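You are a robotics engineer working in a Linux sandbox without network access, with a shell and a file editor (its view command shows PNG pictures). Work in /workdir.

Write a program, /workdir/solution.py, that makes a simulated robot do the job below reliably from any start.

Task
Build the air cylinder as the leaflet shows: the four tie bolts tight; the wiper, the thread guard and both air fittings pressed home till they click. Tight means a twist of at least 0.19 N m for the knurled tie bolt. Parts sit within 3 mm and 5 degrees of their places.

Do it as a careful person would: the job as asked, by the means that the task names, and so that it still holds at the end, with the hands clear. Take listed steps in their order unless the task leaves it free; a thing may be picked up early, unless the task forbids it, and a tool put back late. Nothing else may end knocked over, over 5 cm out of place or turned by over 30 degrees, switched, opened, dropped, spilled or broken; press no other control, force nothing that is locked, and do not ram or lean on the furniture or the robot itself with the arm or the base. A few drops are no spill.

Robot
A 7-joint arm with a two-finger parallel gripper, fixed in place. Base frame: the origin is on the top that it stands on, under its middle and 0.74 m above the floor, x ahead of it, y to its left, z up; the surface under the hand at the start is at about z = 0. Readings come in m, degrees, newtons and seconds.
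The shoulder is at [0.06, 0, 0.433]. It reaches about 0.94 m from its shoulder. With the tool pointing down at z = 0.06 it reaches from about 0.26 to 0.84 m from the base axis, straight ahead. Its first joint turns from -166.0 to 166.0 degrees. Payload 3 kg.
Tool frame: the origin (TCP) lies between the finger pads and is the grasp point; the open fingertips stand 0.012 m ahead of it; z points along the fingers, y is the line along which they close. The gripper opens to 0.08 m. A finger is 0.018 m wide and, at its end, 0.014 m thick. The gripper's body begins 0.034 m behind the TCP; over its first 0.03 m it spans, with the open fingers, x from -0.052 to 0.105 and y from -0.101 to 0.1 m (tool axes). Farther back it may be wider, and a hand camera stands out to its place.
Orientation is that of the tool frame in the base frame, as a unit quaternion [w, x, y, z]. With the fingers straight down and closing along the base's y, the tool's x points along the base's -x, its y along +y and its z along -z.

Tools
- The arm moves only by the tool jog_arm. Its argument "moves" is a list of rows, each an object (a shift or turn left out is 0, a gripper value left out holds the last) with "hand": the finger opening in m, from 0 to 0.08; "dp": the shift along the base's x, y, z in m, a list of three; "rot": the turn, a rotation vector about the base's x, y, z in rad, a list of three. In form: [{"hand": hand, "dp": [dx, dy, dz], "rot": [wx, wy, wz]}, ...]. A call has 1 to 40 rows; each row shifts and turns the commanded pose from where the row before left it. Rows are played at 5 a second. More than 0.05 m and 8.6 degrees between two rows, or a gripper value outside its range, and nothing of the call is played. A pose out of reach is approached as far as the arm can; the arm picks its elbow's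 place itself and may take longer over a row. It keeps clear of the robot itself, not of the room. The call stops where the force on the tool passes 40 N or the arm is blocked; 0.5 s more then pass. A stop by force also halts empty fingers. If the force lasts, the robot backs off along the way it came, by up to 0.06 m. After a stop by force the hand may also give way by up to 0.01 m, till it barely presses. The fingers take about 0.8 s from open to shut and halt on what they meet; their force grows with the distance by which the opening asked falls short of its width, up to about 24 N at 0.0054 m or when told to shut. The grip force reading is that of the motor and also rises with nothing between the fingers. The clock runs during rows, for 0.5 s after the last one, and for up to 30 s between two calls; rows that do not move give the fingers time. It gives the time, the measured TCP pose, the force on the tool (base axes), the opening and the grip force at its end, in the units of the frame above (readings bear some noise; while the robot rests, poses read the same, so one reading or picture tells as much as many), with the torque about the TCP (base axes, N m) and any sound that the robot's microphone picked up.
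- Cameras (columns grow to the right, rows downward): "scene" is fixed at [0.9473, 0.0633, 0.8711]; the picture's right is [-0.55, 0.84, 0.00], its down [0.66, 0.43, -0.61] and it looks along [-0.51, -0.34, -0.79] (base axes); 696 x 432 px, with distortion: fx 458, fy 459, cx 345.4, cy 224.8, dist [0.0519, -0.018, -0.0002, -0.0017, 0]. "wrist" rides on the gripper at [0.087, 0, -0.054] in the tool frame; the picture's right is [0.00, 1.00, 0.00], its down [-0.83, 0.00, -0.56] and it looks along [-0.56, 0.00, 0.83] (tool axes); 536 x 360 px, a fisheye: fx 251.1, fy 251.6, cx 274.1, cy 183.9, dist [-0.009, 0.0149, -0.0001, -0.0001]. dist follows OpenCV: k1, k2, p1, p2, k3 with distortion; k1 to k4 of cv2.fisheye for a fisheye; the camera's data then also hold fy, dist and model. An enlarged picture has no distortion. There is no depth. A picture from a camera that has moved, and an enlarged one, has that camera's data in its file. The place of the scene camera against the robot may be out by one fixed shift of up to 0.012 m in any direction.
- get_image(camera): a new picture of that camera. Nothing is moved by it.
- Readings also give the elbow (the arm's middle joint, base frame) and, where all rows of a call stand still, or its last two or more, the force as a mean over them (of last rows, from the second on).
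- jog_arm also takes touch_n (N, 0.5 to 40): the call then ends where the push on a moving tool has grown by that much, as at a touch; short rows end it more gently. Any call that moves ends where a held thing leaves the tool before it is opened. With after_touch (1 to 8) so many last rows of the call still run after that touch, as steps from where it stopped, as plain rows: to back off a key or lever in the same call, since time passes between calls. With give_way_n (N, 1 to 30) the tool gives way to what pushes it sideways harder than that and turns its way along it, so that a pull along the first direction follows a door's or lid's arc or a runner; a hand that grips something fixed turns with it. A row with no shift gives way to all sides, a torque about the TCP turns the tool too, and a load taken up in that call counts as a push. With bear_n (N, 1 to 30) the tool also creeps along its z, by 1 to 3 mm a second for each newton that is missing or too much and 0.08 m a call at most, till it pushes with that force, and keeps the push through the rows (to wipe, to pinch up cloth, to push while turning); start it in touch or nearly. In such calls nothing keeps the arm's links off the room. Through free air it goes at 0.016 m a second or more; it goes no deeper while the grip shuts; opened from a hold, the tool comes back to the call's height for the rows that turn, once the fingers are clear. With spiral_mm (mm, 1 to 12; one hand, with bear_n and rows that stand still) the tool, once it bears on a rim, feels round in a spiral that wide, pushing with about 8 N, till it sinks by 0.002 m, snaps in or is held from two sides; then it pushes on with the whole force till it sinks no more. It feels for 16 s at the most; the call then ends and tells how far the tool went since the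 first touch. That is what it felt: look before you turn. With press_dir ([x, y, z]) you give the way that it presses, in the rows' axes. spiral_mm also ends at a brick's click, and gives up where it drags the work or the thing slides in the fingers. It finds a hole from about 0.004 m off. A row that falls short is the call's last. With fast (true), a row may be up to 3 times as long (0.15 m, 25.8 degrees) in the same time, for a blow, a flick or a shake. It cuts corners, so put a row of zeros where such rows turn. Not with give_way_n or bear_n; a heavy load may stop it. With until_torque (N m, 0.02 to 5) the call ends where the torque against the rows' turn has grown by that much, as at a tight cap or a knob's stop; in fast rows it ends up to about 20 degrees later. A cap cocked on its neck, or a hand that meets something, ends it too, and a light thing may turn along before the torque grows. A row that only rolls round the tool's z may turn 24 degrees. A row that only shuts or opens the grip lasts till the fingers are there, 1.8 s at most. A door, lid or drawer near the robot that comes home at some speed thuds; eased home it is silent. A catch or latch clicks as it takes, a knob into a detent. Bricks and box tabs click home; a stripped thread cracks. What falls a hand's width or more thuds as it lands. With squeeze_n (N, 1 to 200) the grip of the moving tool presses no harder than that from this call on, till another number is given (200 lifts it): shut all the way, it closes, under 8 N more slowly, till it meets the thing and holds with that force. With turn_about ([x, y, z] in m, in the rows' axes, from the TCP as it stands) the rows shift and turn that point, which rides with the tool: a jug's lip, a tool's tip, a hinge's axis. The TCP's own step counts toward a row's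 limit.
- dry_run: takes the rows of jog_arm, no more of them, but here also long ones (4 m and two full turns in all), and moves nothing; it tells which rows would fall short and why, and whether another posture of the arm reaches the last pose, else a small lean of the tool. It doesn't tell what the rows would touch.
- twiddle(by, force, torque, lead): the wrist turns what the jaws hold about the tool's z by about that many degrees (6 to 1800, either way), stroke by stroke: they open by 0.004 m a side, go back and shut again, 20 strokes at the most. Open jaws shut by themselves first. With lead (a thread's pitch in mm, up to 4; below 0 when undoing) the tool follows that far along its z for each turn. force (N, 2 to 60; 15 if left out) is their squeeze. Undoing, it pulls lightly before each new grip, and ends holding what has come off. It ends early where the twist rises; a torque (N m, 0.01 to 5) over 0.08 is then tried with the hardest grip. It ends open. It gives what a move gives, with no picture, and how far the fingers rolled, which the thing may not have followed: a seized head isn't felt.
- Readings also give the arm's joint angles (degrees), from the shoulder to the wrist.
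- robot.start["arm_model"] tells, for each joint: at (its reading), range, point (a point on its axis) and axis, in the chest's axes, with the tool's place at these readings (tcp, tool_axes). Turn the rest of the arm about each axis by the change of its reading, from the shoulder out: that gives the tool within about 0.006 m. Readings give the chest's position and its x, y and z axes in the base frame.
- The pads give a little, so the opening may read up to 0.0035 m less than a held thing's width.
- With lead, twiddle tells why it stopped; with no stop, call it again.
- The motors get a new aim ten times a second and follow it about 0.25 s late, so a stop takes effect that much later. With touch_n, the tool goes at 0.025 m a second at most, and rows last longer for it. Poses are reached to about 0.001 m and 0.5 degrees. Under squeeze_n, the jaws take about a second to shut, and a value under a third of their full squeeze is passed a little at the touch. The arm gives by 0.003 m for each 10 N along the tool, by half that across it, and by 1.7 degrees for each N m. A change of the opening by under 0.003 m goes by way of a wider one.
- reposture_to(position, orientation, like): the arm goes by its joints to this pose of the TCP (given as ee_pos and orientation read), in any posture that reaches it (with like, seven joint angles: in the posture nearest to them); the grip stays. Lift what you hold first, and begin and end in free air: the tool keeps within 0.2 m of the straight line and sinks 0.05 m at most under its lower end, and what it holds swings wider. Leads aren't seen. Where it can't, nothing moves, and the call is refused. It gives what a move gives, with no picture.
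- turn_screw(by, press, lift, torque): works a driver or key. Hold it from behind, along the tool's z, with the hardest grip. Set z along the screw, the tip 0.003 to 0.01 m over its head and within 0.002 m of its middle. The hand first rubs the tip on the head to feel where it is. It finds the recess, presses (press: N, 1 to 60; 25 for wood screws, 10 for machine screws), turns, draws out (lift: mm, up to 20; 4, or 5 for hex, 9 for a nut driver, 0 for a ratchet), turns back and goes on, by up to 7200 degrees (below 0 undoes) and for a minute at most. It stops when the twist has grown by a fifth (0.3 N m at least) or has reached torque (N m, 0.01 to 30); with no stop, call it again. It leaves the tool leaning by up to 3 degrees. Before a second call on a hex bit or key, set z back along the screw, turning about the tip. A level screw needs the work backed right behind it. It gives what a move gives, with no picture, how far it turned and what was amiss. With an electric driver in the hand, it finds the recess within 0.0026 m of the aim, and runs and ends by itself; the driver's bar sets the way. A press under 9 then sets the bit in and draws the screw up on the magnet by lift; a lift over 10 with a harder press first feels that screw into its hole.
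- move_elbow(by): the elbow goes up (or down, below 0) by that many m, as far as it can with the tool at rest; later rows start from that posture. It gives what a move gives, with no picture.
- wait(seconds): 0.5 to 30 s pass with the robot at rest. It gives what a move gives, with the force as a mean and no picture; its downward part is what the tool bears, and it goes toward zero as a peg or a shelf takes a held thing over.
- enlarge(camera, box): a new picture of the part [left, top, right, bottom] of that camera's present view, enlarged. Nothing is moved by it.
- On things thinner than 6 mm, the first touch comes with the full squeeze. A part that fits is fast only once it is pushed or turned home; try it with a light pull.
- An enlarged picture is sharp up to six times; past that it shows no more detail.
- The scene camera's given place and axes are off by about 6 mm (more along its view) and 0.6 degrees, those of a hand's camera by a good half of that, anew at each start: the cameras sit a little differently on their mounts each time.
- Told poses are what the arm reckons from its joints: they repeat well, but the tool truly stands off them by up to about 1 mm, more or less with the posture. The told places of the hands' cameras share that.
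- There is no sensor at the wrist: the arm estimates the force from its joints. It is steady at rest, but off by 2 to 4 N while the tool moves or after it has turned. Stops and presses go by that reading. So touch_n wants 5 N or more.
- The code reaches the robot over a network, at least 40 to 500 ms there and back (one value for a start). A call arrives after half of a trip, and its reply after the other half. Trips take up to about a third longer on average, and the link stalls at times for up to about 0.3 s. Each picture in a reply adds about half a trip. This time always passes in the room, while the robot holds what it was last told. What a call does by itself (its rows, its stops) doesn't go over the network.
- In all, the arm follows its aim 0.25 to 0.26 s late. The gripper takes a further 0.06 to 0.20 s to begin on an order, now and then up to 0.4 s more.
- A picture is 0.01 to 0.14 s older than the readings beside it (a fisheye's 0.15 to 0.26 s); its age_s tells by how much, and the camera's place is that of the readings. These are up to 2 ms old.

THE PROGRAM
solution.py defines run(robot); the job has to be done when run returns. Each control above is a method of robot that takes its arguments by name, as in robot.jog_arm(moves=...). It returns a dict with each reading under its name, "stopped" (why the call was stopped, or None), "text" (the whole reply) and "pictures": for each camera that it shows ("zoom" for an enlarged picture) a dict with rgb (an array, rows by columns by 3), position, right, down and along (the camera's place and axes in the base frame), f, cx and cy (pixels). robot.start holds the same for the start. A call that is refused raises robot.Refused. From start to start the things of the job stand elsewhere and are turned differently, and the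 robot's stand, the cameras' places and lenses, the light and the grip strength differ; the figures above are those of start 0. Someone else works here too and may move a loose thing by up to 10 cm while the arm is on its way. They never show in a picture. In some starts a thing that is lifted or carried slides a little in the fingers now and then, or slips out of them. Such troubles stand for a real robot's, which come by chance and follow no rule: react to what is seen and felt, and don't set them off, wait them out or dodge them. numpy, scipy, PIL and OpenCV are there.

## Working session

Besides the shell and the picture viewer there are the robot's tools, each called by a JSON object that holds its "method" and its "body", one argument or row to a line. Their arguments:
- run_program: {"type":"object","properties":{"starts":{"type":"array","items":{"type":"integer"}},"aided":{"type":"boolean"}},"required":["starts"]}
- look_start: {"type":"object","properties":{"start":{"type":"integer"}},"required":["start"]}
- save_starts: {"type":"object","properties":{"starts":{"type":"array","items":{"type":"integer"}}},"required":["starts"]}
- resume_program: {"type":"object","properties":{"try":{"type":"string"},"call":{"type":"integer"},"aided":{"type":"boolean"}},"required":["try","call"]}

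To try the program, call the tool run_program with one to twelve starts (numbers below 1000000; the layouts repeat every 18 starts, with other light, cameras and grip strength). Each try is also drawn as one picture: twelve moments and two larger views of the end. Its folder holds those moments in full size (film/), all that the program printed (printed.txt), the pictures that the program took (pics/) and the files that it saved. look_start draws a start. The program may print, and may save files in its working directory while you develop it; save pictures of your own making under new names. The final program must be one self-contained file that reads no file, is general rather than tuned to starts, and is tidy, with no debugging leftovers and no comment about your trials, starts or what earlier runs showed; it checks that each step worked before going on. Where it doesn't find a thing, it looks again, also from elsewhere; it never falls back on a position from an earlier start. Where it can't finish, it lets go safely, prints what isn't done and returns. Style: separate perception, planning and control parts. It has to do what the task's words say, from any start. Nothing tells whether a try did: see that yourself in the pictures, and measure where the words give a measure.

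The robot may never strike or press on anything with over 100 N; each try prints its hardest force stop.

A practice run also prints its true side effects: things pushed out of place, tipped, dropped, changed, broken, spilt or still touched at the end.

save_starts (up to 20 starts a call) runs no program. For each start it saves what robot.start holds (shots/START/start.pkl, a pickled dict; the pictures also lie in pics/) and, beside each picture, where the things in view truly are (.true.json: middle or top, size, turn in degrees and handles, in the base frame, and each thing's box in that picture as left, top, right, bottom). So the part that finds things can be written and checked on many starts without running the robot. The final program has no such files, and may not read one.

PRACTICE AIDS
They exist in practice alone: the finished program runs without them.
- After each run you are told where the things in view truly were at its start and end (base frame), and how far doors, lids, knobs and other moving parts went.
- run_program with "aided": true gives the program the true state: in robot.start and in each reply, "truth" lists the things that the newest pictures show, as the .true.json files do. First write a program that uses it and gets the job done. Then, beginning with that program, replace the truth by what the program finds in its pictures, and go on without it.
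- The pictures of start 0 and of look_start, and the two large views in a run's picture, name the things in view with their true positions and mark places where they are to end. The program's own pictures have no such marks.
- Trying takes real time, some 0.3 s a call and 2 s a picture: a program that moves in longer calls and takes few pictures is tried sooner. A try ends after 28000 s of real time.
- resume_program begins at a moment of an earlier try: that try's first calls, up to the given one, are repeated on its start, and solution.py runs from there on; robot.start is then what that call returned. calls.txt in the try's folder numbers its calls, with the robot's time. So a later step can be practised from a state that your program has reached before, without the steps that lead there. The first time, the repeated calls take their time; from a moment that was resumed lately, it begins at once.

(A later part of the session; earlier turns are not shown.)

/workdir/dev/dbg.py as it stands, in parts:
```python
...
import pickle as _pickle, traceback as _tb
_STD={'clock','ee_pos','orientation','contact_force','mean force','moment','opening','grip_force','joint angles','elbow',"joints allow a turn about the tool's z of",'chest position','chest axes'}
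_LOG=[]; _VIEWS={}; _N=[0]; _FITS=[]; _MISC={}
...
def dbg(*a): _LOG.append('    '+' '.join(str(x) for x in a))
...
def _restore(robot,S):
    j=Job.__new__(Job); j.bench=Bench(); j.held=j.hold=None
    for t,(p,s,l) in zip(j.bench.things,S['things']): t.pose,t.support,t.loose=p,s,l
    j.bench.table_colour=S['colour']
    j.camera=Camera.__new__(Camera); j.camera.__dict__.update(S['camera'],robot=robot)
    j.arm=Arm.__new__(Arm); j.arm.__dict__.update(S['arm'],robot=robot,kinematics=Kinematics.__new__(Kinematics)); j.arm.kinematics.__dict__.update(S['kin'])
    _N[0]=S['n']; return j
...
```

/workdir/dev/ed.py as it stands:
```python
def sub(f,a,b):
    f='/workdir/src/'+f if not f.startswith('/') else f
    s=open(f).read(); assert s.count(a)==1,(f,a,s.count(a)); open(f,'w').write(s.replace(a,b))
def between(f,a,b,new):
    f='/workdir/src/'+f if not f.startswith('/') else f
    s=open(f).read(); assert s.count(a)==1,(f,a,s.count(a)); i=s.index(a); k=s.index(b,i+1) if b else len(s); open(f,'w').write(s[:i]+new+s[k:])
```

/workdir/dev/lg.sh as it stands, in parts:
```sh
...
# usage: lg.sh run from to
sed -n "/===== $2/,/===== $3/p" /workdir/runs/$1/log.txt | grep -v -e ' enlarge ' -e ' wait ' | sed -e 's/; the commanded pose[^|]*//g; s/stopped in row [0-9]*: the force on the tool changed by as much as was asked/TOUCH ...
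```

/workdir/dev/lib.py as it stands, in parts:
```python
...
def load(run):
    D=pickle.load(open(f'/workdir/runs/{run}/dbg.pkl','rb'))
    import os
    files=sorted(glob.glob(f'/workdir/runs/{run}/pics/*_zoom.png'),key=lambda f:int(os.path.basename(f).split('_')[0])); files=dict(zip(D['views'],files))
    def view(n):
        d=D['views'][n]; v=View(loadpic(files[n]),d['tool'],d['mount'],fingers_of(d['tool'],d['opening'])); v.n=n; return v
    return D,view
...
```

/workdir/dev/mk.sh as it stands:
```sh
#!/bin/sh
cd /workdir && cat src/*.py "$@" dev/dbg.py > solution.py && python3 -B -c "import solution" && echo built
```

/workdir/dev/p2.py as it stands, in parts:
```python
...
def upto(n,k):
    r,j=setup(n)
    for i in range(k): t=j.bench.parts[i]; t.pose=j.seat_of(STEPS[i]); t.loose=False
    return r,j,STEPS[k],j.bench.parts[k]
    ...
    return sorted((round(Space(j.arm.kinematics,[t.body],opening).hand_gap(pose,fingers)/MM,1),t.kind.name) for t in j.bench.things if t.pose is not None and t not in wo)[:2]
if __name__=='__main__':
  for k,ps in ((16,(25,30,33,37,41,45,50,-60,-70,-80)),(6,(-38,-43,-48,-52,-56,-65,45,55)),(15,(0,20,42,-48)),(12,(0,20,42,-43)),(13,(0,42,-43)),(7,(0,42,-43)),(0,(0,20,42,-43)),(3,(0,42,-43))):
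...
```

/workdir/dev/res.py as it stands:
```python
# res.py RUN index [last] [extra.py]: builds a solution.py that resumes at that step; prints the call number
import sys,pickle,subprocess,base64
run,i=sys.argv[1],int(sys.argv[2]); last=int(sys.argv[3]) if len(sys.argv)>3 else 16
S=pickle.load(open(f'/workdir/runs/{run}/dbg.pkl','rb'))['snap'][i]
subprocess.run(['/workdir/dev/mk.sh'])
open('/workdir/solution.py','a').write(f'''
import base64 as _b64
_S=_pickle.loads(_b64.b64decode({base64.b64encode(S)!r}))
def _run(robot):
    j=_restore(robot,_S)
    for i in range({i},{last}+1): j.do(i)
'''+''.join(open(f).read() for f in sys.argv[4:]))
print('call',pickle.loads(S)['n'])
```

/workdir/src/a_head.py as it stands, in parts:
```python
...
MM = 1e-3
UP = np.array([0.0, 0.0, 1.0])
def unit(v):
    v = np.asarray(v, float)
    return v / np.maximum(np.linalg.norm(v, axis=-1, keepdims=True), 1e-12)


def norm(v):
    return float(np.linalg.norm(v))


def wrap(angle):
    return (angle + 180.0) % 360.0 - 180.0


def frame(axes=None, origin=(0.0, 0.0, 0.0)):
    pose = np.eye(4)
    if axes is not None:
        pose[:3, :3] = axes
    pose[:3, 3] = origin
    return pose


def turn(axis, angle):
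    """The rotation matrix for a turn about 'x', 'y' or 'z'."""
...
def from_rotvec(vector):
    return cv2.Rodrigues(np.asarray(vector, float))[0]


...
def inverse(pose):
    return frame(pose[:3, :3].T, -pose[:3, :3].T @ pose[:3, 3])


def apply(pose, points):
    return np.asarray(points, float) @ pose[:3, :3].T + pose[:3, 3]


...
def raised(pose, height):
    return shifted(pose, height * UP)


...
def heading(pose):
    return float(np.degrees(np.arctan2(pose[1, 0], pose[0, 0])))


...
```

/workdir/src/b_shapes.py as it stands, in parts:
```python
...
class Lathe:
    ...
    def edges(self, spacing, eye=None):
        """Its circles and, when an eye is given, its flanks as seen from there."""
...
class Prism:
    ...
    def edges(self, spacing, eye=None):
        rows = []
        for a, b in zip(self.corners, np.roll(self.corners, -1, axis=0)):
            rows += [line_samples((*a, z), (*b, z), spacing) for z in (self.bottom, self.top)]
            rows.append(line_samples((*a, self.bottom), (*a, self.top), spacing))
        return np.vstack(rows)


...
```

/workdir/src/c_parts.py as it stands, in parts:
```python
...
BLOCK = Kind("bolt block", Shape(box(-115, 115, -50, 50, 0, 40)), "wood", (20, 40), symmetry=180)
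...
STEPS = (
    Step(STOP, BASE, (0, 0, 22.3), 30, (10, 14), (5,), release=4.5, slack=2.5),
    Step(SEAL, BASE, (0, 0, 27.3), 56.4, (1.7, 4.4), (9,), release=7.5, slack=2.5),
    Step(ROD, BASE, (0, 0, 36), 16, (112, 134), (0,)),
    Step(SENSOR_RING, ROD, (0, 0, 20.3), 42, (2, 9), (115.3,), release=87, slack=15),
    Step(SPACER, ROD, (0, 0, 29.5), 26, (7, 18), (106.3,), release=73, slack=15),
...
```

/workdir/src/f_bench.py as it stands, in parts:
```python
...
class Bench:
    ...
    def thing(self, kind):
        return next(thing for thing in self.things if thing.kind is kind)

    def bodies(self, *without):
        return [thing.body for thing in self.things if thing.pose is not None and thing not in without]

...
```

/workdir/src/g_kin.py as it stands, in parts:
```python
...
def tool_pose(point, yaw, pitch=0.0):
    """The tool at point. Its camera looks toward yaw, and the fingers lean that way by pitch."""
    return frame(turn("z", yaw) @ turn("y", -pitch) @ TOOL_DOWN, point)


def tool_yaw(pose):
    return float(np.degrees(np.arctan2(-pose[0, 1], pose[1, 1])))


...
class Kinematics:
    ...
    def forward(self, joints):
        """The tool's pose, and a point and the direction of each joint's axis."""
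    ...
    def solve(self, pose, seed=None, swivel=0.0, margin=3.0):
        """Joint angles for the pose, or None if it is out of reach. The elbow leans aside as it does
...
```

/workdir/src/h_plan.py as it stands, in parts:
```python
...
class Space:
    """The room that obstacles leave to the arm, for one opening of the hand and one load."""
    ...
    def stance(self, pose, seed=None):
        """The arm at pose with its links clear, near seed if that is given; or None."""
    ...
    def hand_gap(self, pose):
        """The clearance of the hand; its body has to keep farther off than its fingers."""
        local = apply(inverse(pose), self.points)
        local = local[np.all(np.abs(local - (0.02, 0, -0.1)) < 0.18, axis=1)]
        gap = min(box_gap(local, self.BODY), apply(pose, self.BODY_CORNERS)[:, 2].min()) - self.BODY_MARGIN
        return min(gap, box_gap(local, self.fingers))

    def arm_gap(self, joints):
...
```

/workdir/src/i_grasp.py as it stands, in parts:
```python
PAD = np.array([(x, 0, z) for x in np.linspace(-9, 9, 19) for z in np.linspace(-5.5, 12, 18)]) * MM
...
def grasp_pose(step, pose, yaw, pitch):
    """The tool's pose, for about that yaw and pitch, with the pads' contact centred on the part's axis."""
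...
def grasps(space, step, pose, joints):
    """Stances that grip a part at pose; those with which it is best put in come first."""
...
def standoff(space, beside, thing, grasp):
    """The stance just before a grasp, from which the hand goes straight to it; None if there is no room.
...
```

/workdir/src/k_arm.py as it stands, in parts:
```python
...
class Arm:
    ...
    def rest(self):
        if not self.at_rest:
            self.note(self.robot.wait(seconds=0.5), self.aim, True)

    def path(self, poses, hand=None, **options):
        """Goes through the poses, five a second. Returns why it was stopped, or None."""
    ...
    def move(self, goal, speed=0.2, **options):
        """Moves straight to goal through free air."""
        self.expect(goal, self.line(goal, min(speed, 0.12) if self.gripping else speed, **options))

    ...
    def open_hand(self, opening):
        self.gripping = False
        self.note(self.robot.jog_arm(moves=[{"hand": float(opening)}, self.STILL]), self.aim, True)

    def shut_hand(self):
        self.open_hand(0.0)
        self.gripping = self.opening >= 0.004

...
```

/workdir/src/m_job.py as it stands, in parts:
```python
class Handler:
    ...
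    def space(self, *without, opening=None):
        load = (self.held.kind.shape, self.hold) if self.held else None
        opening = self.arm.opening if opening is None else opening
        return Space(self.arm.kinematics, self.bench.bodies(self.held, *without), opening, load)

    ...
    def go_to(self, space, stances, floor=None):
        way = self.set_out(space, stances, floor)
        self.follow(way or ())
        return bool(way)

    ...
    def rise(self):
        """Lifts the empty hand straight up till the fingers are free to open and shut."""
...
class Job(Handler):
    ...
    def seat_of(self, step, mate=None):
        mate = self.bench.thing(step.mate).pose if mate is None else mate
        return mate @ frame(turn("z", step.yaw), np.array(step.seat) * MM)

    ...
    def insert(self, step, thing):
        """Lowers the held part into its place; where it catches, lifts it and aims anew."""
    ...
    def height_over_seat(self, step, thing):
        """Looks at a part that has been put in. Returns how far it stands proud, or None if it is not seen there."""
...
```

```bash
cd /workdir && cat > dev/aik.py <<'E'
from p2 import *
def turns(axis,ang): return Rotation.from_rotvec(np.asarray(ang)[:,None]*axis)
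def phase(axis,u,w,c=None):
    up=u-np.outer(u@axis,axis); A=(up*w).sum(-1); B=(np.cross(axis,u)*w).sum(-1); ph=np.arctan2(B,A)
    if c is None: return ph
    x=(c-((u-up)*w).sum(-1))/np.hypot(A,B); return ph,np.arccos(np.clip(x,-1,1)),np.abs(x)<=1
def postures(k,pose,step=3,margin=3):
    A,P=k.axes,k.points; S,W=P[0],P[4]
    t7=np.radians(np.arange(*k.limits[6],step)-k.zero[6]); t7=np.r_[t7,t7]; sg=np.repeat([1,-1],len(t7)//2)
    G=pose@inverse(k.tool); u=turns(A[6],t7).apply(apply(inverse(G),S)-P[6])+P[6]-W
    a,b=(W-P[3])[None],(S-P[3])[None]
    ph,d,ok=phase(A[3],a,b,((a*a).sum()+(b*b).sum()-(u*u).sum(1))/2); t4=ph-d
    v=turns(-A[3],t4).apply(b[0])-a
    ph,d,ok2=phase(A[5],u,A[4][None],v@A[4]); t6=ph+sg*d
    t5=phase(A[4],turns(A[5],t6).apply(u),v)
    R=Rotation.from_matrix(G[:3,:3])*(turns(A[3],t4)*turns(A[4],t5)*turns(A[5],t6)*turns(A[6],t7)).inv()*Rotation.from_euler('ZYZ',k.zero[:3],degrees=True)
    q=np.c_[R.as_euler('ZYZ',degrees=True),np.degrees(np.c_[t4,t5,t6,t7])+k.zero[3:]]; m=k.limits.mean(1); q=m+wrap(q-m)
    return q[ok&ok2&np.all((q>k.limits[:,0]+margin)&(q<k.limits[:,1]-margin),1)]
seg=lambda a,b,n=12:a+np.linspace(0,1,n)[:,None]*(b-a)
SKIN=np.vstack([seg(np.array(a),np.array(b),8) for B_ in Space.BODY for a in itertools.product(*B_) for b in itertools.product(*B_) if a<b and sum(x!=y for x,y in zip(a,b))==1])
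pole=lambda p:np.hypot(p[:,0]+.16,p[:,1]-.18).min()-.027
col=lambda p:(np.hypot(p[:,0]-.06,p[:,1])-np.where(p[:,2]>.33,.11,.08)+np.maximum(p[:,2]-.45,0)).min()
def plate(p):
    g=np.maximum(np.array([-.205,-.127,.068])-p,p-np.array([.147,.217,.1])); return (np.linalg.norm(np.maximum(g,0),axis=1)+np.minimum(g.max(1),0)).min()
def selfgap(k,q):
    tool,P,A=k.forward(q); sh,el,wr=P[0],P[3],P[4]; fl=apply(tool,(0,0,-.207)); bul=wr+.075*A[5]
    up=np.vstack([seg(sh,P[2]),seg(el-.06*A[3],el+.06*A[3])]); lo=np.vstack([seg(el,wr),seg(wr,fl),seg(wr,bul),seg(bul,bul+.2*unit(el-wr))])
    return min(pole(up)-.065,pole(lo)-.06,col(lo)-.055,plate(lo)-.055)
def gp(seat,yaw,p,e):
    g=tool_pose((0,0,0),yaw,p); g[:3,3]=seat[:3,3]-e*MM*unit(g[:3,2]*(1,1,0)); return raised(g,.0375-apply(g,PAD)[:,2].min())
if __name__=='__main__':
  for n in (6,2,7,13,3,4,17):
    r,j,st,th=upto(n,16); k=j.arm.kinematics; seat=j.seat_of(st); h=heading(j.bench.base.pose)
    sp=Space(k,j.bench.bodies(th,j.bench.things[0]),.023); print(n,seat[:2,3])
    for p in (30,34,38,44,-55,-62,-72):
        o=''; bq=(-1,None)
        for y in range(-80,41,10):
            g=gp(seat,h+y+(180 if p>0 else 0),p,9); hg=min(sp.hand_gap(raised(g,.004)),sp.hand_gap(raised(g,.015)))+.005
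            sk=np.vstack([apply(g,SKIN),apply(raised(g,.015),SKIN)])
            if hg<.002: o+='  .'; continue
            if min(col(sk),plate(sk))<.003: o+='  P'; continue
            Q=postures(k,g); c=sorted(((selfgap(k,q),tuple(q.round())) for q in Q),reverse=True)
            c=next((x for x in c if sp.arm_gap(np.array(x[1]))>0),None)
            o+='  k' if not len(Q) else '  -' if not c or c[0]<0 else '%3d'%min(c[0]*1000,99)
            if c and c[0]>bq[0]: bq=c
        print('%4d'%p,o,np.array(bq[1]))
E
cd dev && time python3 aik.py
```

```text
6 [0.2681 0.18  ]
  30   .  .  .  .  .  .  .  .  P  .  .  .  . None
  34   .  .  .  .  .  .  P  P  P  P  P  .  . None
  38   .  .  .  .  .  P  P  P  P  P  P  P  . None
  44   .  .  .  .  P  P  P  P  P  P  P  P  P None
 -55   .  .  P  P  P  P  P  P  P  P  P  P  P None
 -62   .  P  P  P  P  P  P  P  P  P  P  P  P None
 -72   .  P  P  P  P  P  P  P  P  P  P  P  P None
2 [0.2176 0.2803]
  30   .  .  .  .  .  .  .  .  P  .  .  .  . None
  34   .  .  .  .  .  .  P  P  P 66  P  .  . [ 105.   38.  -29.  148. -129.   20. -158.]
  38   .  .  .  .  .  P  P  P  P 56  P  P  . [ 105.   37.  -27.  149. -124.   25. -161.]
  44   .  .  .  .  P  P  P  P  P  P  P  P  P None
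 -55   .  . 99 99  P  P  P  P  P  P  P  P  P [ 84.  42.  -6. 132. -36.  58.  -8.]
 -62   . 99 99 99 99  P  P  P  P  P  P  P  P [ 76.  46.   1. 124. -32.  70.  -5.]
 -72   . 99 99 99 99  P  P  P  P  P  P  P  P [ 65.  54.  12. 116. -39.  87.   1.]
7 [0.2682 0.2805]
  30   .  .  .  .  .  .  .  . 88  .  .  .  . [ 100.   42.  -34.  141. -130.    9. -155.]
  34   .  .  .  .  .  . 84 62 77 76  P  .  . [ 96.  52.  -7. 136. 102. -26.  10.]
  38   .  .  .  .  . 91 79 54 67 67  P  P  . [ 99.  57. -13. 122. 133. -30. -14.]
  44   .  .  .  . 81 65  P 50 57 52 46  P  k [ 100.   41.  -28.  143.  -48.   29. -197.]
 -55   .  . 99 99 94 78  P  P 40  P  P  P  P [ 86.  43. -14. 131. -35.  54. -14.]
 -62   . 99 99 99 99 83  P  P  P  P  P  P  P [ 72.  47.  -1. 122. -35.  70.  -8.]
 -72   . 99 99 99 99 83 63  P  P  P  P  P  P [ 54.  56.  18. 113. -47.  91.   1.]
13 [0.2181 0.3297]
  30   .  .  .  .  .  .  .  . 67  .  .  .  . [ 105.   40.  -32.  142. -104.   10. -176.]
  34   .  .  .  .  .  . 67 57 61 72 85  .  . [  98.   36.  -22.  144. -133.   22. -167.]
  38   .  .  .  .  . 78 66 59 58 64 76 68  . [  -4.   91.   65.  141. -117.  113. -191.]
  44   .  .  .  . 99 86 77 61 57  P 62 52 47 [  86.   38.   -7.  136.  -52.   44. -191.]
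 -55   .  . 99 99 99 97 90 77 62  P  P  P  P [ 71.  45.   8. 123. -42.  68.  -5.]
 -62   . 99 99 99 99 99 92 74 62  P  P  P  P [ 66.  51.  12. 114. -38.  80.  -2.]
 -72   . 99 99 99 99 99 87 65 55  P  P  P  P [ 56.  61.  25. 105. -46.  98.   4.]
3 [0.2679 0.3299]
  30   .  .  .  .  .  .  .  . 87  .  .  .  . [ 100.   42.  -34.  137. -113.    7. -173.]
  34   .  .  .  .  .  . 96 92 79 94 87  .  . [ 96.  55.  -9. 121. 123. -29. -14.]
  38   .  .  .  .  . 86 74 67 73 87 78 68  . [ 101.   41.  -30.  140. -124.   20. -167.]
  44   .  .  .  . 99 92 84 65 67 76 62 52 47 [  90.   40.  -17.  135.  -50.   39. -197.]
 -55   .  . 99 99 99 99 89 70 64 52 32 19 15 [ 74.  45.  -1. 121. -41.  64. -11.]
 -62   . 99 99 99 99 99 91 76 66 37 12  P  - [ 62.  52.  11. 111. -41.  81.  -5.]
 -72   . 99 99 99 99 99 83 66 56 22  P  P  P [ 51.  62.  25. 102. -51. 100.   1.]
4 [0.2683 0.3803]
  30   .  .  .  .  .  .  .  . 84  .  .  .  . [  91.   40.  -25.  134.  -94.   13. -194.]
  34   .  .  .  .  .  . 94 92 84 96 99  .  . [  94.   41.  -25.  133. -131.   16. -173.]
  38   .  .  .  .  . 99 97 85 82 92 99 94  . [   0.   88.   67.  130. -115.  107. -197.]
  44   .  .  .  . 99 99 99 88 82 86 95 78 65 [  85.   42.  -11.  126.  -48.   45. -200.]
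 -55   .  . 99 99 99 99 99 93 85 81 69 47 30 [ 61.  51.  15. 110. -48.  76.  -8.]
 -62   . 99 99 99 99 99 99 98 88 81 54 28  8 [ 52.  60.  25.  99. -49.  93.  -2.]
 -72   . 99 99 99 99 99 99 91 73 66 39  7  P [ 59.  64.  22.  96. -54. 101.  -5.]
17 [0.3877 0.0085]
  30   .  .  .  .  .  .  .  . 99  .  .  .  . [ 82.  60. -39. 142. 156.   9. -53.]
  34   .  .  .  .  .  . 99 99 99 99 88  .  . [  71.   59.  -42.  132. -161.   -9.  -92.]
  38   .  .  .  .  . 99 99 99 99 98 80 66  . [ 65.  61. -29. 126. 159. -19. -38.]
  44   .  .  .  . 85 99 99 99 99 89 68 51  k [ 69.  66. -30. 123. 160. -23. -35.]
 -55   .  . 99 99 93 73 99 99 80 63 51 30 17 [ 75.  56. -40. 139.   1.  40. -41.]
 -62   . 99 99 99 95 74 99 82 55 42 27 18  4 [ 61.  54. -32. 130.  -9.  55. -29.]
 -72   . 99 99 99 99 82 66 49 39 19  1  -  - [ 51.  55. -23. 123. -20.  68. -20.]
real	0m10.499s
user	0m9.897s
sys	0m0.773s
```

```bash
cd /workdir && cat > dev/g3.py <<'E'
from aik import *
def gp2(seat,yaw,p,e,bite):
    g=tool_pose((0,0,0),yaw,p); s,c=np.sin(np.radians(p)),np.cos(np.radians(p))
    x=(12*s-e)/c; low=x*s+12*c   # pad's lower edge on the axis
    g[:3,3]=seat[:3,3]-e*MM*turn('z',yaw)[:,0]+(0,0,(32-bite+low)*MM); return g,x
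for n in (6,2,7,4):
    r,j,st,th=upto(n,16); k=j.arm.kinematics; seat=j.seat_of(st); h=heading(j.bench.base.pose)
    for b in j.bench.parts[8:12]: b.pose=raised(b.pose,-.0052)
    sp=Space(k,j.bench.bodies(th,j.bench.things[0]),.023); print(n,seat[:2,3])
    sp.points=np.vstack([apply(t.pose,s.edges(1.5)[:,:3]*MM) for t in [j.bench.base]+j.bench.parts[:16] for s in t.kind.shape.solids]+[sp.points])
    for p in (10,13,16,19,22,25,28):
      o=[]
      for x in (0,-3,-6):
        e=12*np.sin(np.radians(p))-x*np.cos(np.radians(p)); g,_=gp2(seat,h+180,p,e,5); res=None
        for z in np.arange(120,0,-1):
            G=raised(g,z*MM); sk=apply(G,SKIN)
            if sp.hand_gap(G)+.005<.003: why='h'; break
            if plate(sk)<.004: why='P'; break
        G=raised(G,MM); q=k.solve(G); Q=postures(k,G)
        o.append(f'x{x}: drop {z+1-11}{why} '+(str(q.round().astype(int))+' %d'%(selfgap(k,q)*1000) if q is not None else f'({len(Q)})'))
      print('  ',p,' | '.join(o))
E
cd dev && python3 g3.py
```

```text
6 [0.2681 0.18  ]
   10 x0: drop 61h (57) | x-3: drop 51h (53) | x-6: drop 51h (53)
   13 x0: drop 49h (51) | x-3: drop 49h (51) | x-6: drop 20h (55)
   16 x0: drop 48h (48) | x-3: drop 18h (53) | x-6: drop 18h (52)
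   19 x0: drop 22P (48) | x-3: drop 23P (47) | x-6: drop 23P (48)
   22 x0: drop 28P (45) | x-3: drop 29P (45) | x-6: drop 30P (45)
   25 x0: drop 35P (45) | x-3: drop 36P (44) | x-6: drop 37P (45)
   28 x0: drop 41P (45) | x-3: drop 42P (44) | x-6: drop 44P (44)
2 [0.2176 0.2803]
   10 x0: drop 61h [101  16 -24 168  29  -6  48] 41 | x-3: drop 51h [ 95  19 -19 168  27  -9  50] 43 | x-6: drop 51h [ 95  19 -18 168  27  -9  51] 42
   13 x0: drop 49h [ 99  21 -20 167  33 -11  48] 45 | x-3: drop 49h [ 99  21 -20 167  33 -11  49] 44 | x-6: drop 20h [ 91  28 -13 165  25 -17  55] 50
   16 x0: drop 48h [104  23 -21 167  37 -13  48] 44 | x-3: drop 18h [ 95  30 -14 165  29 -18  55] 50 | x-6: drop 18h [ 95  30 -14 165  29 -19  55] 49
   19 x0: drop 16h [ 99  32 -15 164  33 -20  54] 50 | x-3: drop 16h [ 99  33 -15 164  33 -20  55] 50 | x-6: drop 16h [100  33 -15 164  33 -20  56] 49
   22 x0: drop 14h [104  35 -17 164  37 -21  55] 49 | x-3: drop 14h [104  35 -17 164  36 -21  56] 46 | x-6: drop 14h [105  35 -17 164  36 -21  57] 44
   25 x0: drop 12h [109  38 -19 163  39 -22  58] 30 | x-3: drop 12h [110  38 -19 163  38 -22  58] 27 | x-6: drop 12h [110  38 -19 163  38 -22  59] 25
   28 x0: drop 9h [115  41 -22 163  39 -22  62] 8 | x-3: drop 9h [116  41 -22 163  38 -22  63] 6 | x-6: drop 9h [116  42 -22 163  38 -22  63] 3
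7 [0.2682 0.2805]
   10 x0: drop 61h [ 90  18 -24 165  23  -5  44] 58 | x-3: drop 51h [ 85  20 -19 164  22  -7  45] 60 | x-6: drop 51h [ 86  20 -19 164  23  -8  46] 59
   13 x0: drop 49h [ 89  22 -20 164  29 -10  42] 58 | x-3: drop 49h [ 89  22 -20 164  29 -10  42] 57 | x-6: drop 20h [ 81  29 -13 162  23 -16  48] 65
   16 x0: drop 48h [ 93  24 -20 164  35 -13  40] 58 | x-3: drop 18h [ 85  31 -14 162  28 -18  47] 66 | x-6: drop 18h [ 85  31 -14 162  28 -18  47] 65
   19 x0: drop 16h [ 88  33 -14 161  32 -21  46] 67 | x-3: drop 16h [ 88  33 -14 161  32 -21  46] 66 | x-6: drop 16h [ 89  33 -14 161  32 -21  47] 65
   22 x0: drop 14h [ 91  35 -15 161  35 -23  46] 67 | x-3: drop 14h [ 92  35 -15 161  35 -23  46] 66 | x-6: drop 14h [ 92  36 -15 161  35 -23  47] 66
   25 x0: drop 12h [ 95  38 -16 160  38 -25  47] 67 | x-3: drop 12h [ 95  38 -16 160  38 -25  47] 66 | x-6: drop 12h [ 96  38 -16 160  38 -25  48] 65
   28 x0: drop 9h [ 99  41 -17 159  41 -27  49] 66 | x-3: drop 9h [100  41 -17 159  40 -27  49] 64 | x-6: drop 9h [100  41 -17 160  40 -27  50] 62
4 [0.2683 0.3803]
   10 x0: drop 61h [ 79  21 -18 150 -24   6  87] 101 | x-3: drop 51h [ 84  24 -20 150 -16   4  81] 106 | x-6: drop 51h [ 85  24 -21 150 -15   4  81] 106
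   13 x0: drop 49h [ 93  26 -28 150 -12   2  81] 106 | x-3: drop 49h [ 94  26 -28 150 -11   2  80] 103 | x-6: drop 20h [ 94  32 -24 149   6  -2  68] 101
   16 x0: drop 48h [103  28 -34 151  -3   0  77] 80 | x-3: drop 18h [100  34 -27 149  12  -4  66] 84 | x-6: drop 18h [100  35 -27 149  12  -4  66] 82
   19 x0: drop 16h [105  37 -30 148  16  -5  65] 67 | x-3: drop 16h [105  37 -30 149  17  -5  65] 66 | x-6: drop 16h [106  37 -30 149  17  -5  65] 64
   22 x0: drop 14h [110  40 -32 148  20  -6  65] 51 | x-3: drop 14h [110  40 -32 148  20  -6  65] 49 | x-6: drop 14h [111  40 -32 148  20  -6  65] 47
   25 x0: drop 12h [114  43 -34 148  23  -7  65] 34 | x-3: drop 12h [115  43 -34 148  23  -7  66] 33 | x-6: drop 12h [115  43 -34 148  23  -7  66] 31
   28 x0: drop 9h [119  46 -36 148  25  -7  67] 20 | x-3: drop 9h [119  46 -36 148  25  -7  67] 18 | x-6: drop 9h [119  46 -35 148  25  -7  68] 17
```

```bash
cd /workdir && cat > dev/g4.py <<'E'
from aik import *
Space.BODY[1]=np.array([(-31,31),(-102,104),(-129,-44)])*MM
def gp(seat,yaw,p,e):
    g=tool_pose((0,0,0),yaw,p); g[:3,3]=seat[:3,3]-e*MM*unit(g[:3,2]*(1,1,0)); return raised(g,seat[2,3]+.017-apply(g,PAD)[:,2].min())
for n in sorted(L):
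    r,j,st,th=upto(n,16); k=j.arm.kinematics; seat=th.pose; blk=j.bench.thing(BLOCK).pose; h=heading(blk)
    sp=Space(k,j.bench.bodies(th,j.bench.things[0]),.031); O=[]
    for p in (-56,-68):
        o=''
        for y in range(-30,171,10):
            g=gp(seat,h+y,p,9); hg=sp.hand_gap(g)+.005
            sk=apply(g,SKIN)
            if hg<.004: o+='  .'; continue
            if min(col(sk),plate(sk))<.003: o+='  P'; continue
            Q=postures(k,g,5); c=max([min(selfgap(k,q),sp.arm_gap(q)) for q in Q] or [-1])
            s=sp.stance(g)
            o+='  k' if not len(Q) else '  -' if c<0 else ('*' if s else ' ')+'%2d'%min(c*1000,99)
        O.append(o)
    print('%2d'%n,' |'.join(O),flush=True)
E
cd dev && python3 g4.py
```

```text
 0   .  .  .  .  .  .  .  .  .*62 69 55 44  k 55 70 90*99  .  .  . |  .  .  .  .  .  .  .  .  .*59 52 22  2  4 18 37 62 83  .  .  .
 1   .  .  .  .  .  .  .  .  .  .  .*72*63*46*29 23 26 33  .  .  . |  .  .  .  .  .  .  .  .  .  .  .*60*53*21  P  P  P  P  .  .  .
 2   .*62*31  0  .  .  .  .  .  . 29 20  3  -  2 19 43*68*88  .  . |  .  .  .  -  .  .  .  .  .*11  -  P  P  P  P  1 15*36  .  .  .
 3   .  .  .  .  .  .  .  .  .  .*37 38 36 23 18 24 41 65  .  .  . |  .  .  .  .  .  .  .  .  .  .* 2  -  -  -  -  6 26 48  .  .  .
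 4   .  .  .  .  .  .  .  .  .  . 51 48 49 54 60 67 83 99  .  .  . |  .  .  .  .  .  .  .  .  .  .*11  7  8 15 26 44 66 84  .  .  .
 5   .*36*45*28*11  .  .  .  .  .  7 35 64 35 40 42 56 79  .  .  . |  .  .  .  -  -  .  .  .  .  .  - 31 42 16  -  2 26 57  .  .  .
 6   .*36*16  -  .  .  .  9 36 57 14 65 71 76 90*99*99*99*99  .  . |  .  .  .  -  .  .  .  - 26 48 38 33 34 41*61*90*99*84  .  .  .
 7   .  .  .  .  .  .  .  .  .  .  . 65 38 63 74 93 99*99*99  .  . |  .  .  .  .  .  .  .  .  .  .  . 31 34 42 56 75 99*84  .  .  .
 8   .*59*54*25  3  .  .  .*14*41*45 49 47 31 25 30 46 69  .  .  . |  .  .*38*17  -  .  .  .  -*32*33 18 10  6  5 12 26 44  .  .  .
 9   .  .  .  .  -  .  .  .*13*40 53 45 31 30 34 42 54 71  .  .  . |  .  .  .  .  .  .  .  .  -*30*42 14  P  P  P  1 18 40  .  .  .
10   .  .  .  .  .  .  .  .  .*52 52 24  2  -  -  1 23 29  .  .  . |  .  .  .  .  .  .  .  .*30*23*32 10  P  P  P  P  P  P  .  .  .
11   .*38  .* 7  .  .  .  .  .  .  .  .  .  k  k 99 99 99*99  .  . |  .  .  .  -  .  .  .  .  .  .  .  .  . 60 69 83 99 83  .  .  .
12   .*36* 7  .  .  .  .* 9*31*27*32 22  -  P  -  P  7 25*41  .  . |  .  .  .  .  .  .  .  -*22*18*11*13  P  P  P  P  P  P  .  .  .
13   .  .  -  .  .  .  .  .  .  .*27 24 10  -  -  3 23 49*79  .  . |  .  .  .  .  .  .  .  .  .  .  P  P  P  P  P  P 10*33  .  .  .
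14   .* 9  .  .  .*13*14*21*25  0  P  P  P  P  P*19*33*50  .  .  . |  .  .  .  .  .  -*15* 7  P  P  P  P  P  P  P  P  P*22  .  .  .
15   .* 6*30*40*10  -  .  .  .* 6*33*61 65 69 70  k 74 86  .  .  . |  .  .  .  .  4  -  .  .  .  -*25*46 36 31 32 39 51 68  .  .  .
16   .*34  3  .  .  .  .  .  .*28*30 26 10  -  -  4 24 50  .  .  . |  .  .  .  .  .  .  .  .  .  P  P  P  P  P  P  P 10*32  .  .  .
17   .*19*42*51*49*26* 7  -  -* 8 29 56 67  k  k 63 83 99  .  .  . |  .  .  .*27* 5* 9  -  -  -  - 11 46 36 15 12 30 58 83  .  .  .
```

```bash
cd /workdir && for r in runs/0*; do n=$(grep -c '^[0-9]' $r/log.txt 2>/dev/null); g=$(grep -c 'hand=0.0 ' $r/log.txt 2>/dev/null); [ "${g:-0}" -gt 0 ] && echo "$r calls $n grips $g"; done; grep -h -o "STOPPED<[^>]*>" runs/*/log.txt | sed 's/row [0-9]*/row N/; s/[0-9]\+\.\?[0-9]* N/X N/g' | sort | uniq -c | cut -c1-260; grep -n -B3 -i "left the\|leaves\|slipped" runs/*/log.txt | cut -c1-220 | head -30
```

```text
runs/009_start0 calls 493 grips 16
runs/009_start3 calls 409 grips 12
runs/011_start0 calls 313 grips 12
runs/011_start4 calls 548 grips 16
      1 STOPPED<it turns too hard, or the strokes slip, at about X N m>
      2 STOPPED<stopped in row N: the arm was blocked (forearm on something outside); the commanded pose is now the measured one>
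     54 STOPPED<stopped in row N: the force on the tool changed by as much as was asked; the commanded pose now lies on the row's line, as far along as the tool got>
      3 STOPPED<stopped in row N: the force on the tool passed its limit at X N (the readings are from after the stop); the commanded pose is now the measured one>
      5 STOPPED<the grip shut on nothing>
      1 STOPPED<the held thing left the tool; the commanded pose is now the measured one>
      9 STOPPED<the twist at the wrist rose to the torque asked for>
runs/009_start0/log.txt-618-490 jog_arm n=2 dp=[0.0, 0.0, 0.0] hand=0.0 -> t=886.2 p=[96.8, -385.5, 58.3] F=[1.4, 0.2, 0.5] w=16.2 g=24.3
runs/009_start0/log.txt-619-491 jog_arm n=3 dp=[0.0, 0.0, 19.0] -> t=887.4 p=[96.5, -384.7, 76.6] F=[0.0, 0.1, 0.5] w=16.2 g=24.1
runs/009_start0/log.txt-620-492 jog_arm n=5 dp=[0.0, 0.0, 143.7] -> t=889.2 p=[96.6, -384.6, 220.6] F=[-1.3, 0.2, 0.8] w=0.0 g=19.0 | heard: thud
runs/009_start0/log.txt:621:493 reposture_to  -> t=890.0 p=[96.6, -384.7, 220.4] F=[-1.2, 0.4, 1.2] w=0.0 g=18.6 STOPPED<the held thing left the tool; the commanded pose is now the measured one> | stopped: the held thing
--
runs/009_start0/log.txt-636-    ~~~~~~~~~~~~~~~^^^^^^^^^^^^^^^^^^^^^^^^^^^^^^^^^^^^^^^
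runs/009_start0/log.txt-637-  File "solution.py", line 1069, in expect
runs/009_start0/log.txt-638-    raise Setback(f"the arm fell short ({stopped or 'out of reach'})")
runs/009_start0/log.txt:639:<run_path>.Setback: the arm fell short (the held thing left the tool; the commanded pose is now the measured one)
```

```bash
cd /workdir && python3 - <<'E'
import sys; sys.path.insert(0,'dev')
from ed import *
sub('/workdir/dev/dbg.py',"""g={r['grip_force']}\"""","""g={r['grip_force']}"+(f" M={r['moment']} q7={r['joint angles'][6]}" if _MISC.get('M') else '')""")
E
cat > dev/x_bolt.py <<'E'
def _run(robot):
    j=_restore(robot,_S); arm=j.arm; _MISC['M']=1
    def roll(angle,step=23,**o):
        n=int(np.ceil(abs(angle)/step)); q=arm.joints[6]
        st=arm.path([arm.aim@frame(turn('z',angle*(i+1)/n)) for i in range(n)],**o); return st,arm.joints[6]-q
    def goto(i):
        step,bolt=STEPS[i],j.bench.parts[i]
        arm.open_hand(.034); space,beside=j.space(),j.space(bolt)
        j.go_to(space,filter(None,(standoff(space,beside,bolt,s) for s in grasps(beside,step,bolt.pose,arm.joints))))
        j.height_over_seat(step,bolt)
        arm.move(grasp_pose(step,bolt.pose,tool_yaw(arm.aim),0),touch_n=8)
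    def stroke(angle,step,torque):
        g=arm.aim
        if arm.joints[6]+angle>112: roll(112-angle-arm.joints[6])
        arm.shut_hand(); st,a=roll(angle,step,until_torque=torque); dbg('stroke',a,st)
        if st: arm.at_rest=False; arm.rest()
        arm.open_hand(.033); arm.move(tool_pose(g[:3,3]-UP*a/360*MM,tool_yaw(arm.aim))); return st,a
    def out(i): j.rise(); j.height_over_seat(STEPS[i],j.bench.parts[i])
    for i in (8,9):
        goto(i)
        for k in range(5): stroke(310,23,.15)
        out(i)
    for i in (8,9,10,11):
        goto(i)
        for k in range(9):
            if stroke(310,23,.1)[0]: break
        out(i)
    for rnd,tq in enumerate((.25,.25,.6)):
      for i in (8,9,10,11)[:4 if rnd<2 else 1]:
        goto(i)
        for k in range(2): stroke(150,4,tq)
        out(i)
E
python3 dev/res.py 011_start4 12 12 dev/x_bolt.py
```

```text
built
call 299
```

{"method": "resume_program", "body": {
  "try": "011_start4",
  "call": 299
}}

```text
start 4: the program ran to its end; ended at 1173 s after 296 calls; force stops 0; side effects: none; picture: runs/013_start4/film.png
truly, at the start (base frame, m): barrel seal middle [0.25, 0.558, 0.012], turned -88.0 degrees; yellow end stop middle [0.168, 0.667, 0.007], turned 170.0 degrees; cylinder barrel middle [0.375, 0.686, 0.045], turned 100.0 degrees; piston rod middle [0.065, 0.697, 0.075], turned 5.0 degrees; sensor ring middle [0.476, 0.52, 0.005], turned 53.0 degrees; stroke spacer middle [0.372, 0.605, 0.009], turned 93.0 degrees; bumper ring middle [0.548, 0.621, 0.005], turned -50.0 degrees; cylinder head middle [0.127, 0.333, 0.021], turned 50.0 degrees; bronze rod bush middle [0.331, 0.186, 0.014], turned -78.0 degrees; knurled tie bolt middle [0.454, 0.202, 0.077], turned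 -82.0 degrees; knurled tie bolt middle [0.461, 0.14, 0.077], turned -82.0 degrees; knurled tie bolt middle [0.47, 0.083, 0.077], turned -82.0 degrees; knurled tie bolt middle [0.477, 0.021, 0.077], turned -82.0 degrees; rod wiper middle [0.191, 0.007, 0.009], turned 0.0 degrees; red thread guard middle [0.15, 0.567, 0.01], turned 2.0 degrees; green air fitting middle [0.399, 0.164, 0.045], turned -82.0 degrees
truly, at the end (base frame, m): cylinder barrel middle [0.33, 0.38, 0.077], turned 152.0 degrees; piston rod middle [0.33, 0.38, 0.111], turned -25.0 degrees; cylinder head middle [0.33, 0.363, 0.135], turned -90.0 degrees; bronze rod bush middle [0.331, 0.186, 0.014], turned -78.0 degrees; knurled tie bolt middle [0.364, 0.346, 0.099], turned -121.0 degrees; knurled tie bolt middle [0.296, 0.414, 0.099], turned -132.0 degrees; knurled tie bolt middle [0.296, 0.346, 0.101], turned 92.0 degrees; knurled tie bolt middle [0.364, 0.414, 0.102], turned -145.0 degrees; rod wiper middle [0.191, 0.007, 0.009], turned 0.0 degrees; red thread guard middle [0.15, 0.567, 0.01], turned 2.0 degrees; green air fitting middle [0.399, 0.164, 0.045], turned -82.0 degrees; yellow air fitting middle [0.415, 0.045, 0.045], turned -82.0 degrees; air cylinder leaflet middle [0.647, 0.367, 0.133], turned -92.0 degrees; bolt stand middle [0.436, 0.108, 0.02], turned -82.0 degrees; seal rest middle [0.251, 0.559, 0.005], turned -88.0 degrees
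```

```bash
cd /workdir; ls runs | tail -2; r=$(ls runs | tail -1); cat runs/$r/printed.txt | tail; grep -v '^[0-9]' runs/$r/log.txt | sed 's/\(\.[0-9][0-9]\)[0-9]\+/\1/g; s/  */ /g; s/stopped in row \([0-9]*\): \(.\{25\}\).*/S\1 \2/' | tr '\n' ';'; echo; sed -n 8,22p runs/$r/log.txt | sed 's/jog_arm //; s/, /,/g' | cut -c1-200
```

```text
012_start9
013_start4
 seated 0.55 0.44 [-0.02 -0.1 0.61] 30.97 0.0; stroke 17.70 S3 the torque grew by the am; stroke 275.1 None; stroke 160.6 S9 the torque grew by the am; stroke 10.80 S2 the torque grew by the am; stroke 274.0 S15 the torque grew by the am; seated 0.57 0.42 [-0.17 -0.06 -1.5 ] 28.87 0.0; seated 0.47 0.63 [-0.33 -0.3 0.58] 30.94 0.0; stroke 123.1 S7 the torque grew by the am; stroke 209.79 S12 the torque grew by the am; stroke 223.3 S12 the torque grew by the am; stroke 273.79 None; stroke 46.69 S3 the torque grew by the am; seated 0.54 0.47 [ 0.03 -0.07 -2.15] 28.22 0.0; seated 0.56 0.60 [ 0.25 0.09 -2.21] 28.15 0.0; stroke 4.0 S2 the torque grew by the am; seated 0.57 0.46 [-0.05 0.09 -1.65] 28.71 0.0; seated 0.57 0.41 [-0.1 -0.64 -2.67] 27.70 0.0; stroke 210.9 S12 the torque grew by the am; seated 0.66 0.59 [-0.1 -0.26 -3.26] 27.11 0.0; seated 0.50 0.62 [ 0.13 -0.48 -0.12] 30.24 0.0; stroke 40.0 S3 the torque grew by the am; seated 0.50 0.43 [0.19 0.03 0.62] 30.98 0.0; seated 0.48 0.62 [-0.36 0.04 0.17] 30.54 0.0; stroke 4.30 S2 the torque grew by the am; seated 0.50 0.61 [-0.24 0.14 0.83] 31.20 0.0; seated 0.54 0.60 [ 0.07 -0.24 -1.81] 28.56 0.0; stroke 49.8 S15 the torque grew by the am; stroke 25.0 S8 the torque grew by the am; seated 0.58 0.58 [ 0.11 -0.42 -2.17] 28.20 0.0; seated 0.59 0.41 [-0.15 -0.26 -2.79] 27.58 0.0; stroke 7.90 S3 the torque grew by the am; stroke 8.0 S3 the torque grew by the am; seated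 0.61 0.41 [-0.22 -0.24 -3.26] 27.10 0.0; seated 0.50 0.63 [ 0.19 -0.16 -0.31] 30.05 0.0; stroke 136.7 None; stroke 135.5 None; seated 0.52 0.47 [-0.39 -0.17 -0.31] 30.06 0.0; seated 0.55 0.43 [-0.19 -0.17 0.15] 30.52 0.0; stroke 131.7 None; stroke 131.8 None; seated 0.54 0.62 [-0.44 -0.23 -0.29] 30.07 0.0; seated 0.56 0.42 [-0.2 -0.22 -2.22] 28.15 0.0; stroke 133.1 None; stroke 115.4 S34 the torque grew by the am; seated 0.57 0.42 [-0.07 -0.1 -2.61] 27.76 0.0; seated 0.50 0.60 [-0.25 -0.31 -2.78] 27.59 0.0; stroke 109.8 S32 the torque grew by the am; stroke 132.7 None; seated 0.52 0.58 [-0.58 -0.59 -3.82] 26.54 0.0; seated 0.47 0.61 [ 0.23 -0.5 -0.82] 29.55 0.0; stroke 136.2 None; stroke 137.20 None; seated 0.49 0.48 [-0.23 -0.03 -1.07] 29.29 0.0; seated 0.56 0.42 [ 0.01 -0.28 -0.57] 29.80 0.0; stroke 15.20 S5 the torque grew by the am; stroke 132.2 None; seated 0.56 0.61 [-0.43 -0.25 -0.49] 29.88 0.0; seated 0.54 0.41 [-0.15 0.03 -2.66] 27.71 0.0; stroke 133.1 None; stroke 133.8 None; seated 0.53 0.42 [-0.36 -0.2 -3.42] 26.95 0.0;
306 n=14 dp=[0.0,0.0,0.0] -> t=558.9 p=[364.2,346.0,175.5] F=[1.4,0.4,1.5] w=33.9 g=0.0 M=[-0.35,0.41,-0.39] q7=-164.5
307 n=2 dp=[0.0,0.0,0.0] hand=0.0 -> t=560.4 p=[364.3,346.0,175.6] F=[1.4,0.0,2.4] w=23.8 g=43.4 M=[-0.25,0.32,-0.34] q7=-164.4
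308 until_torque=0.15 n=15 dp=[0.0,0.0,0.0] -> t=561.8 p=[364.3,346.0,175.6] F=[0.3,-0.6,-0.4] w=23.8 g=43.5 M=[-0.06,0.05,0.13] q7=-146.7 STOPPED<stopped in row 3: the torque grew by the amount asked
    stroke 17.700000000000017 stopped in row 3: the torque grew by the amount asked; the commanded pose is now the measured one
309 wait seconds=0.5 -> t=563.2 p=[364.4,346.0,175.6] F=[-0.1,0.1,-1.0] w=23.8 g=43.7 M=[-0.11,0.05,0.27] q7=-146.8
310 n=2 dp=[0.0,0.0,0.0] hand=33.0 -> t=564.7 p=[364.3,346.0,175.5] F=[-0.4,-0.2,-0.7] w=32.8 g=0.0 M=[-0.11,-0.1,0.36] q7=-146.8
311 n=2 dp=[0.0,0.1,-0.2] -> t=566.0 p=[364.3,346.0,175.5] F=[-0.4,-0.3,-0.9] w=32.8 g=0.1 M=[-0.06,-0.15,0.3] q7=-146.8
312 n=4 dp=[0.0,0.0,0.0] -> t=567.8 p=[364.4,346.4,175.8] F=[-0.3,0.1,-1.4] w=32.8 g=0.0 M=[-0.07,-0.19,0.08] q7=-191.8
313 n=2 dp=[0.0,0.0,0.0] hand=0.0 -> t=569.6 p=[364.2,346.4,175.8] F=[-0.8,-0.3,-1.7] w=23.8 g=44.4 M=[-0.01,0.0,0.27] q7=-191.9
314 until_torque=0.15 n=15 dp=[0.0,0.0,0.0] -> t=573.5 p=[364.1,346.2,174.8] F=[-0.5,0.1,-0.6] w=23.8 g=43.4 M=[0.12,-0.1,-0.08] q7=83.2
    stroke 275.1 None
315 n=2 dp=[0.0,0.0,0.0] hand=33.0 -> t=575.0 p=[364.1,346.2,174.8] F=[0.0,0.1,-0.6] w=32.8 g=0.0 M=[0.12,-0.14,-0.07] q7=83.2
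316 n=2 dp=[0.0,0.0,-0.8] -> t=576.3 p=[364.1,346.2,174.8] F=[0.0,0.1,-0.4] w=32.8 g=0.0 M=[0.18,-0.17,-0.07] q7=83.2
317 n=14 dp=[0.0,0.0,0.0] -> t=580.0 p=[364.2,346.7,174.5] F=[-2.9,-0.1,1.5] w=32.8 g=0.0 M=[-0.08,-0.3,-0.13] q7=-165.9
318 n=2 dp=[0.0,0.0,0.0] hand=0.0 -> t=581.7 p=[364.4,346.6,174.6] F=[-1.7,0.0,1.3] w=23.8 g=43.7 M=[0.0,-0.26,-0.19] q7=-165.7
```

```bash
cd /workdir && cat > dev/by.py <<'E'
import pickle,sys,re
run=sys.argv[1]
D=pickle.load(open(f'runs/{run}/dbg.pkl','rb')); ev=[]
for l in open(f'runs/{run}/log.txt'):
    if ' twiddle ' in l: ev.append((int(l.split()[0]),re.sub(r'(\.\d)\d+',r'\1',re.sub(r' torque.*?t=| F=.*?g=[\d.]*|\| stopped.*| at the wrist| to the torque asked for','  ',l.strip()))))
last={}
for n,T in D['truth'].items():
    for t in T:
        if 'tie bolt' in t['name'] and t['centre'][2]>.09 and t['centre'][2]<.11:
            k=tuple(round(c/.02) for c in t['centre'][:2]); v=(t['yaw'],t['centre'][2])
            if last.get(k)!=v: ev.append((n+.5,f'      {t["centre"]} {t["yaw"]}')); last[k]=v
for n,l in sorted(ev): print(l,end='\n' if n%1 else '')
E
python3 dev/by.py 011_start4; python3 dev/by.py 009_start0 | head -40; grep -h "hand=0.0 " runs/009_start3/log.txt | head -1
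```

```text
      [0.364, 0.346, 0.103] -58.0
      [0.296, 0.414, 0.103] -48.0
      [0.296, 0.346, 0.103] 17.0
      [0.364, 0.414, 0.103] -33.0
306 twiddle by=1668.0  622.2 p=[364.5, 346.3, 173.5]   | fingers rolled: 950.0 | strokes: 6      [0.364, 0.346, 0.1] 73.0
307 twiddle by=718.0  675.9 p=[364.3, 346.2, 171.2]   | fingers rolled: 718.0 | strokes: 5      [0.364, 0.346, 0.098] 74.0
316 twiddle by=1665.2  754.6 p=[296.1, 415.0, 173.5]   | fingers rolled: 940.0 | strokes: 6      [0.296, 0.414, 0.1] 89.0
317 twiddle by=725.2  818.3 p=[296.5, 413.9, 171.9]   | fingers rolled: 725.0 | strokes: 6      [0.296, 0.414, 0.098] 80.0
325 twiddle by=150.0  837.7 p=[363.9, 346.4, 170.2]   | fingers rolled: 150.0 | strokes: 2      [0.364, 0.346, 0.098] -76.0
333 twiddle by=150.0  865.5 p=[296.6, 413.8, 169.9]   | fingers rolled: 150.0 | strokes: 2      [0.296, 0.414, 0.098] -71.0
341 twiddle by=150.0  893.8 p=[364.6, 345.9, 169.9]   | fingers rolled: 150.0 | strokes: 2      [0.364, 0.346, 0.098] 134.0
350 twiddle by=150.0  922.6 p=[296.1, 414.5, 169.7]   | fingers rolled: 150.0 | strokes: 2      [0.296, 0.414, 0.098] 139.0
358 twiddle by=150.0  950.1 p=[364.4, 346.2, 169.4]   | fingers rolled: 150.0 | strokes: 2      [0.364, 0.346, 0.097] -16.0
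367 twiddle by=150.0  979.6 p=[296.5, 413.6, 169.2]   | fingers rolled: 150.0 | strokes: 2      [0.296, 0.414, 0.097] -11.0
375 twiddle by=150.0  1023.2 p=[364.6, 345.8, 169.8]   STOPPED<the twist   rose  > | fingers rolled: 65.0 | strokes: 4         [0.364, 0.346, 0.097] -105.0
383 twiddle by=1800.0  1104.2 p=[296.4, 346.5, 172.9]   | fingers rolled: 1030.0 | strokes: 7      [0.296, 0.346, 0.1] 68.0
384 twiddle by=1370.0  1170.8 p=[296.4, 346.6, 170.7]   | fingers rolled: 900.0 | strokes: 6      [0.296, 0.346, 0.098] -109.0
385 twiddle by=470.0  1216.3 p=[296.3, 346.1, 169.8]   STOPPED<the twist   rose  > | fingers rolled: 260.0 | strokes: 5         [0.296, 0.346, 0.097] -16.0
      [0.364, 0.346, 0.097] -104.0
393 twiddle by=1800.0  1294.5 p=[364.5, 414.0, 172.2]   | fingers rolled: 1040.0 | strokes: 7      [0.364, 0.414, 0.1] 8.0
394 twiddle by=1360.0  1359.0 p=[364.2, 415.1, 171.0]   | fingers rolled: 890.0 | strokes: 6      [0.364, 0.414, 0.098] -157.0
395 twiddle by=470.0  1405.8 p=[364.2, 414.0, 170.2]   STOPPED<the twist   rose  > | fingers rolled: 252.0 | strokes: 5         [0.364, 0.414, 0.097] -52.0
403 twiddle by=1800.0  1484.6 p=[366.0, 346.7, 172.0]   STOPPED<the twist   rose  > | fingers rolled: 464.0 | strokes: 8         [0.364, 0.346, 0.097] -106.0
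411 twiddle by=1800.0  1540.6 p=[296.4, 414.1, 171.5]   STOPPED<the twist   rose  > | fingers rolled: 404.0 | strokes: 5         [0.296, 0.414, 0.097] -76.0
419 twiddle by=1800.0  1587.0 p=[295.9, 346.3, 171.8]   STOPPED<the twist   rose  > | fingers rolled: 289.0 | strokes: 4         [0.296, 0.346, 0.097] -22.0
427 twiddle by=1800.0  1666.8 p=[363.6, 414.5, 172.7]   | fingers rolled: 472.0 | strokes: 7      [0.364, 0.414, 0.097] -67.0
428 twiddle by=1800.0  1718.7 p=[363.6, 414.2, 174.3]   STOPPED<the twist   rose  > | fingers rolled: 324.0 | strokes: 6         [0.364, 0.414, 0.097] -68.0
289 twiddle by=1800  395.7 p=[396.5, -364.4, 279.3]   STOPPED<the grip shut on nothing> | heard: thud | fingers rolled: 0.0 | strokes: 0         [0.464, -0.296, 0.103] -119.0
321 twiddle by=1800  500.4 p=[464.4, -296.5, 172.9]   | fingers rolled: 1150.0 | strokes: 7      [0.464, -0.296, 0.1] 169.0
322 twiddle by=1800  561.6 p=[464.5, -296.6, 170.4]   | fingers rolled: 900.0 | strokes: 6      [0.464, -0.296, 0.097] -11.0
323 twiddle by=1800  639.4 p=[465.1, -296.8, 172.8]   STOPPED<the twist   rose  > | fingers rolled: 764.0 | strokes: 8         [0.464, -0.296, 0.096] 138.0
353 twiddle by=1800  693.0 p=[397.1, -296.1, 282.4]   STOPPED<the grip shut on nothing> | heard: thud | fingers rolled: 140.0 | strokes: 2         [0.464, -0.296, 0.096] 140.0
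      [0.464, -0.296, 0.096] 141.0
381 twiddle by=1800  747.9 p=[463.0, -365.2, 261.6]   STOPPED<the grip shut on nothing> | fingers rolled: 180.0 | strokes: 2         [0.464, -0.368, 0.104] 46.0
      [0.464, -0.368, 0.104] 45.0
55 jog_arm n=2 dp=[0.0, 0.0, 0.0] hand=0.0 -> t=117.0 p=[193.3, 372.6, 21.1] F=[0.1, 1.9, 0.2] w=28.6 g=22.1
```

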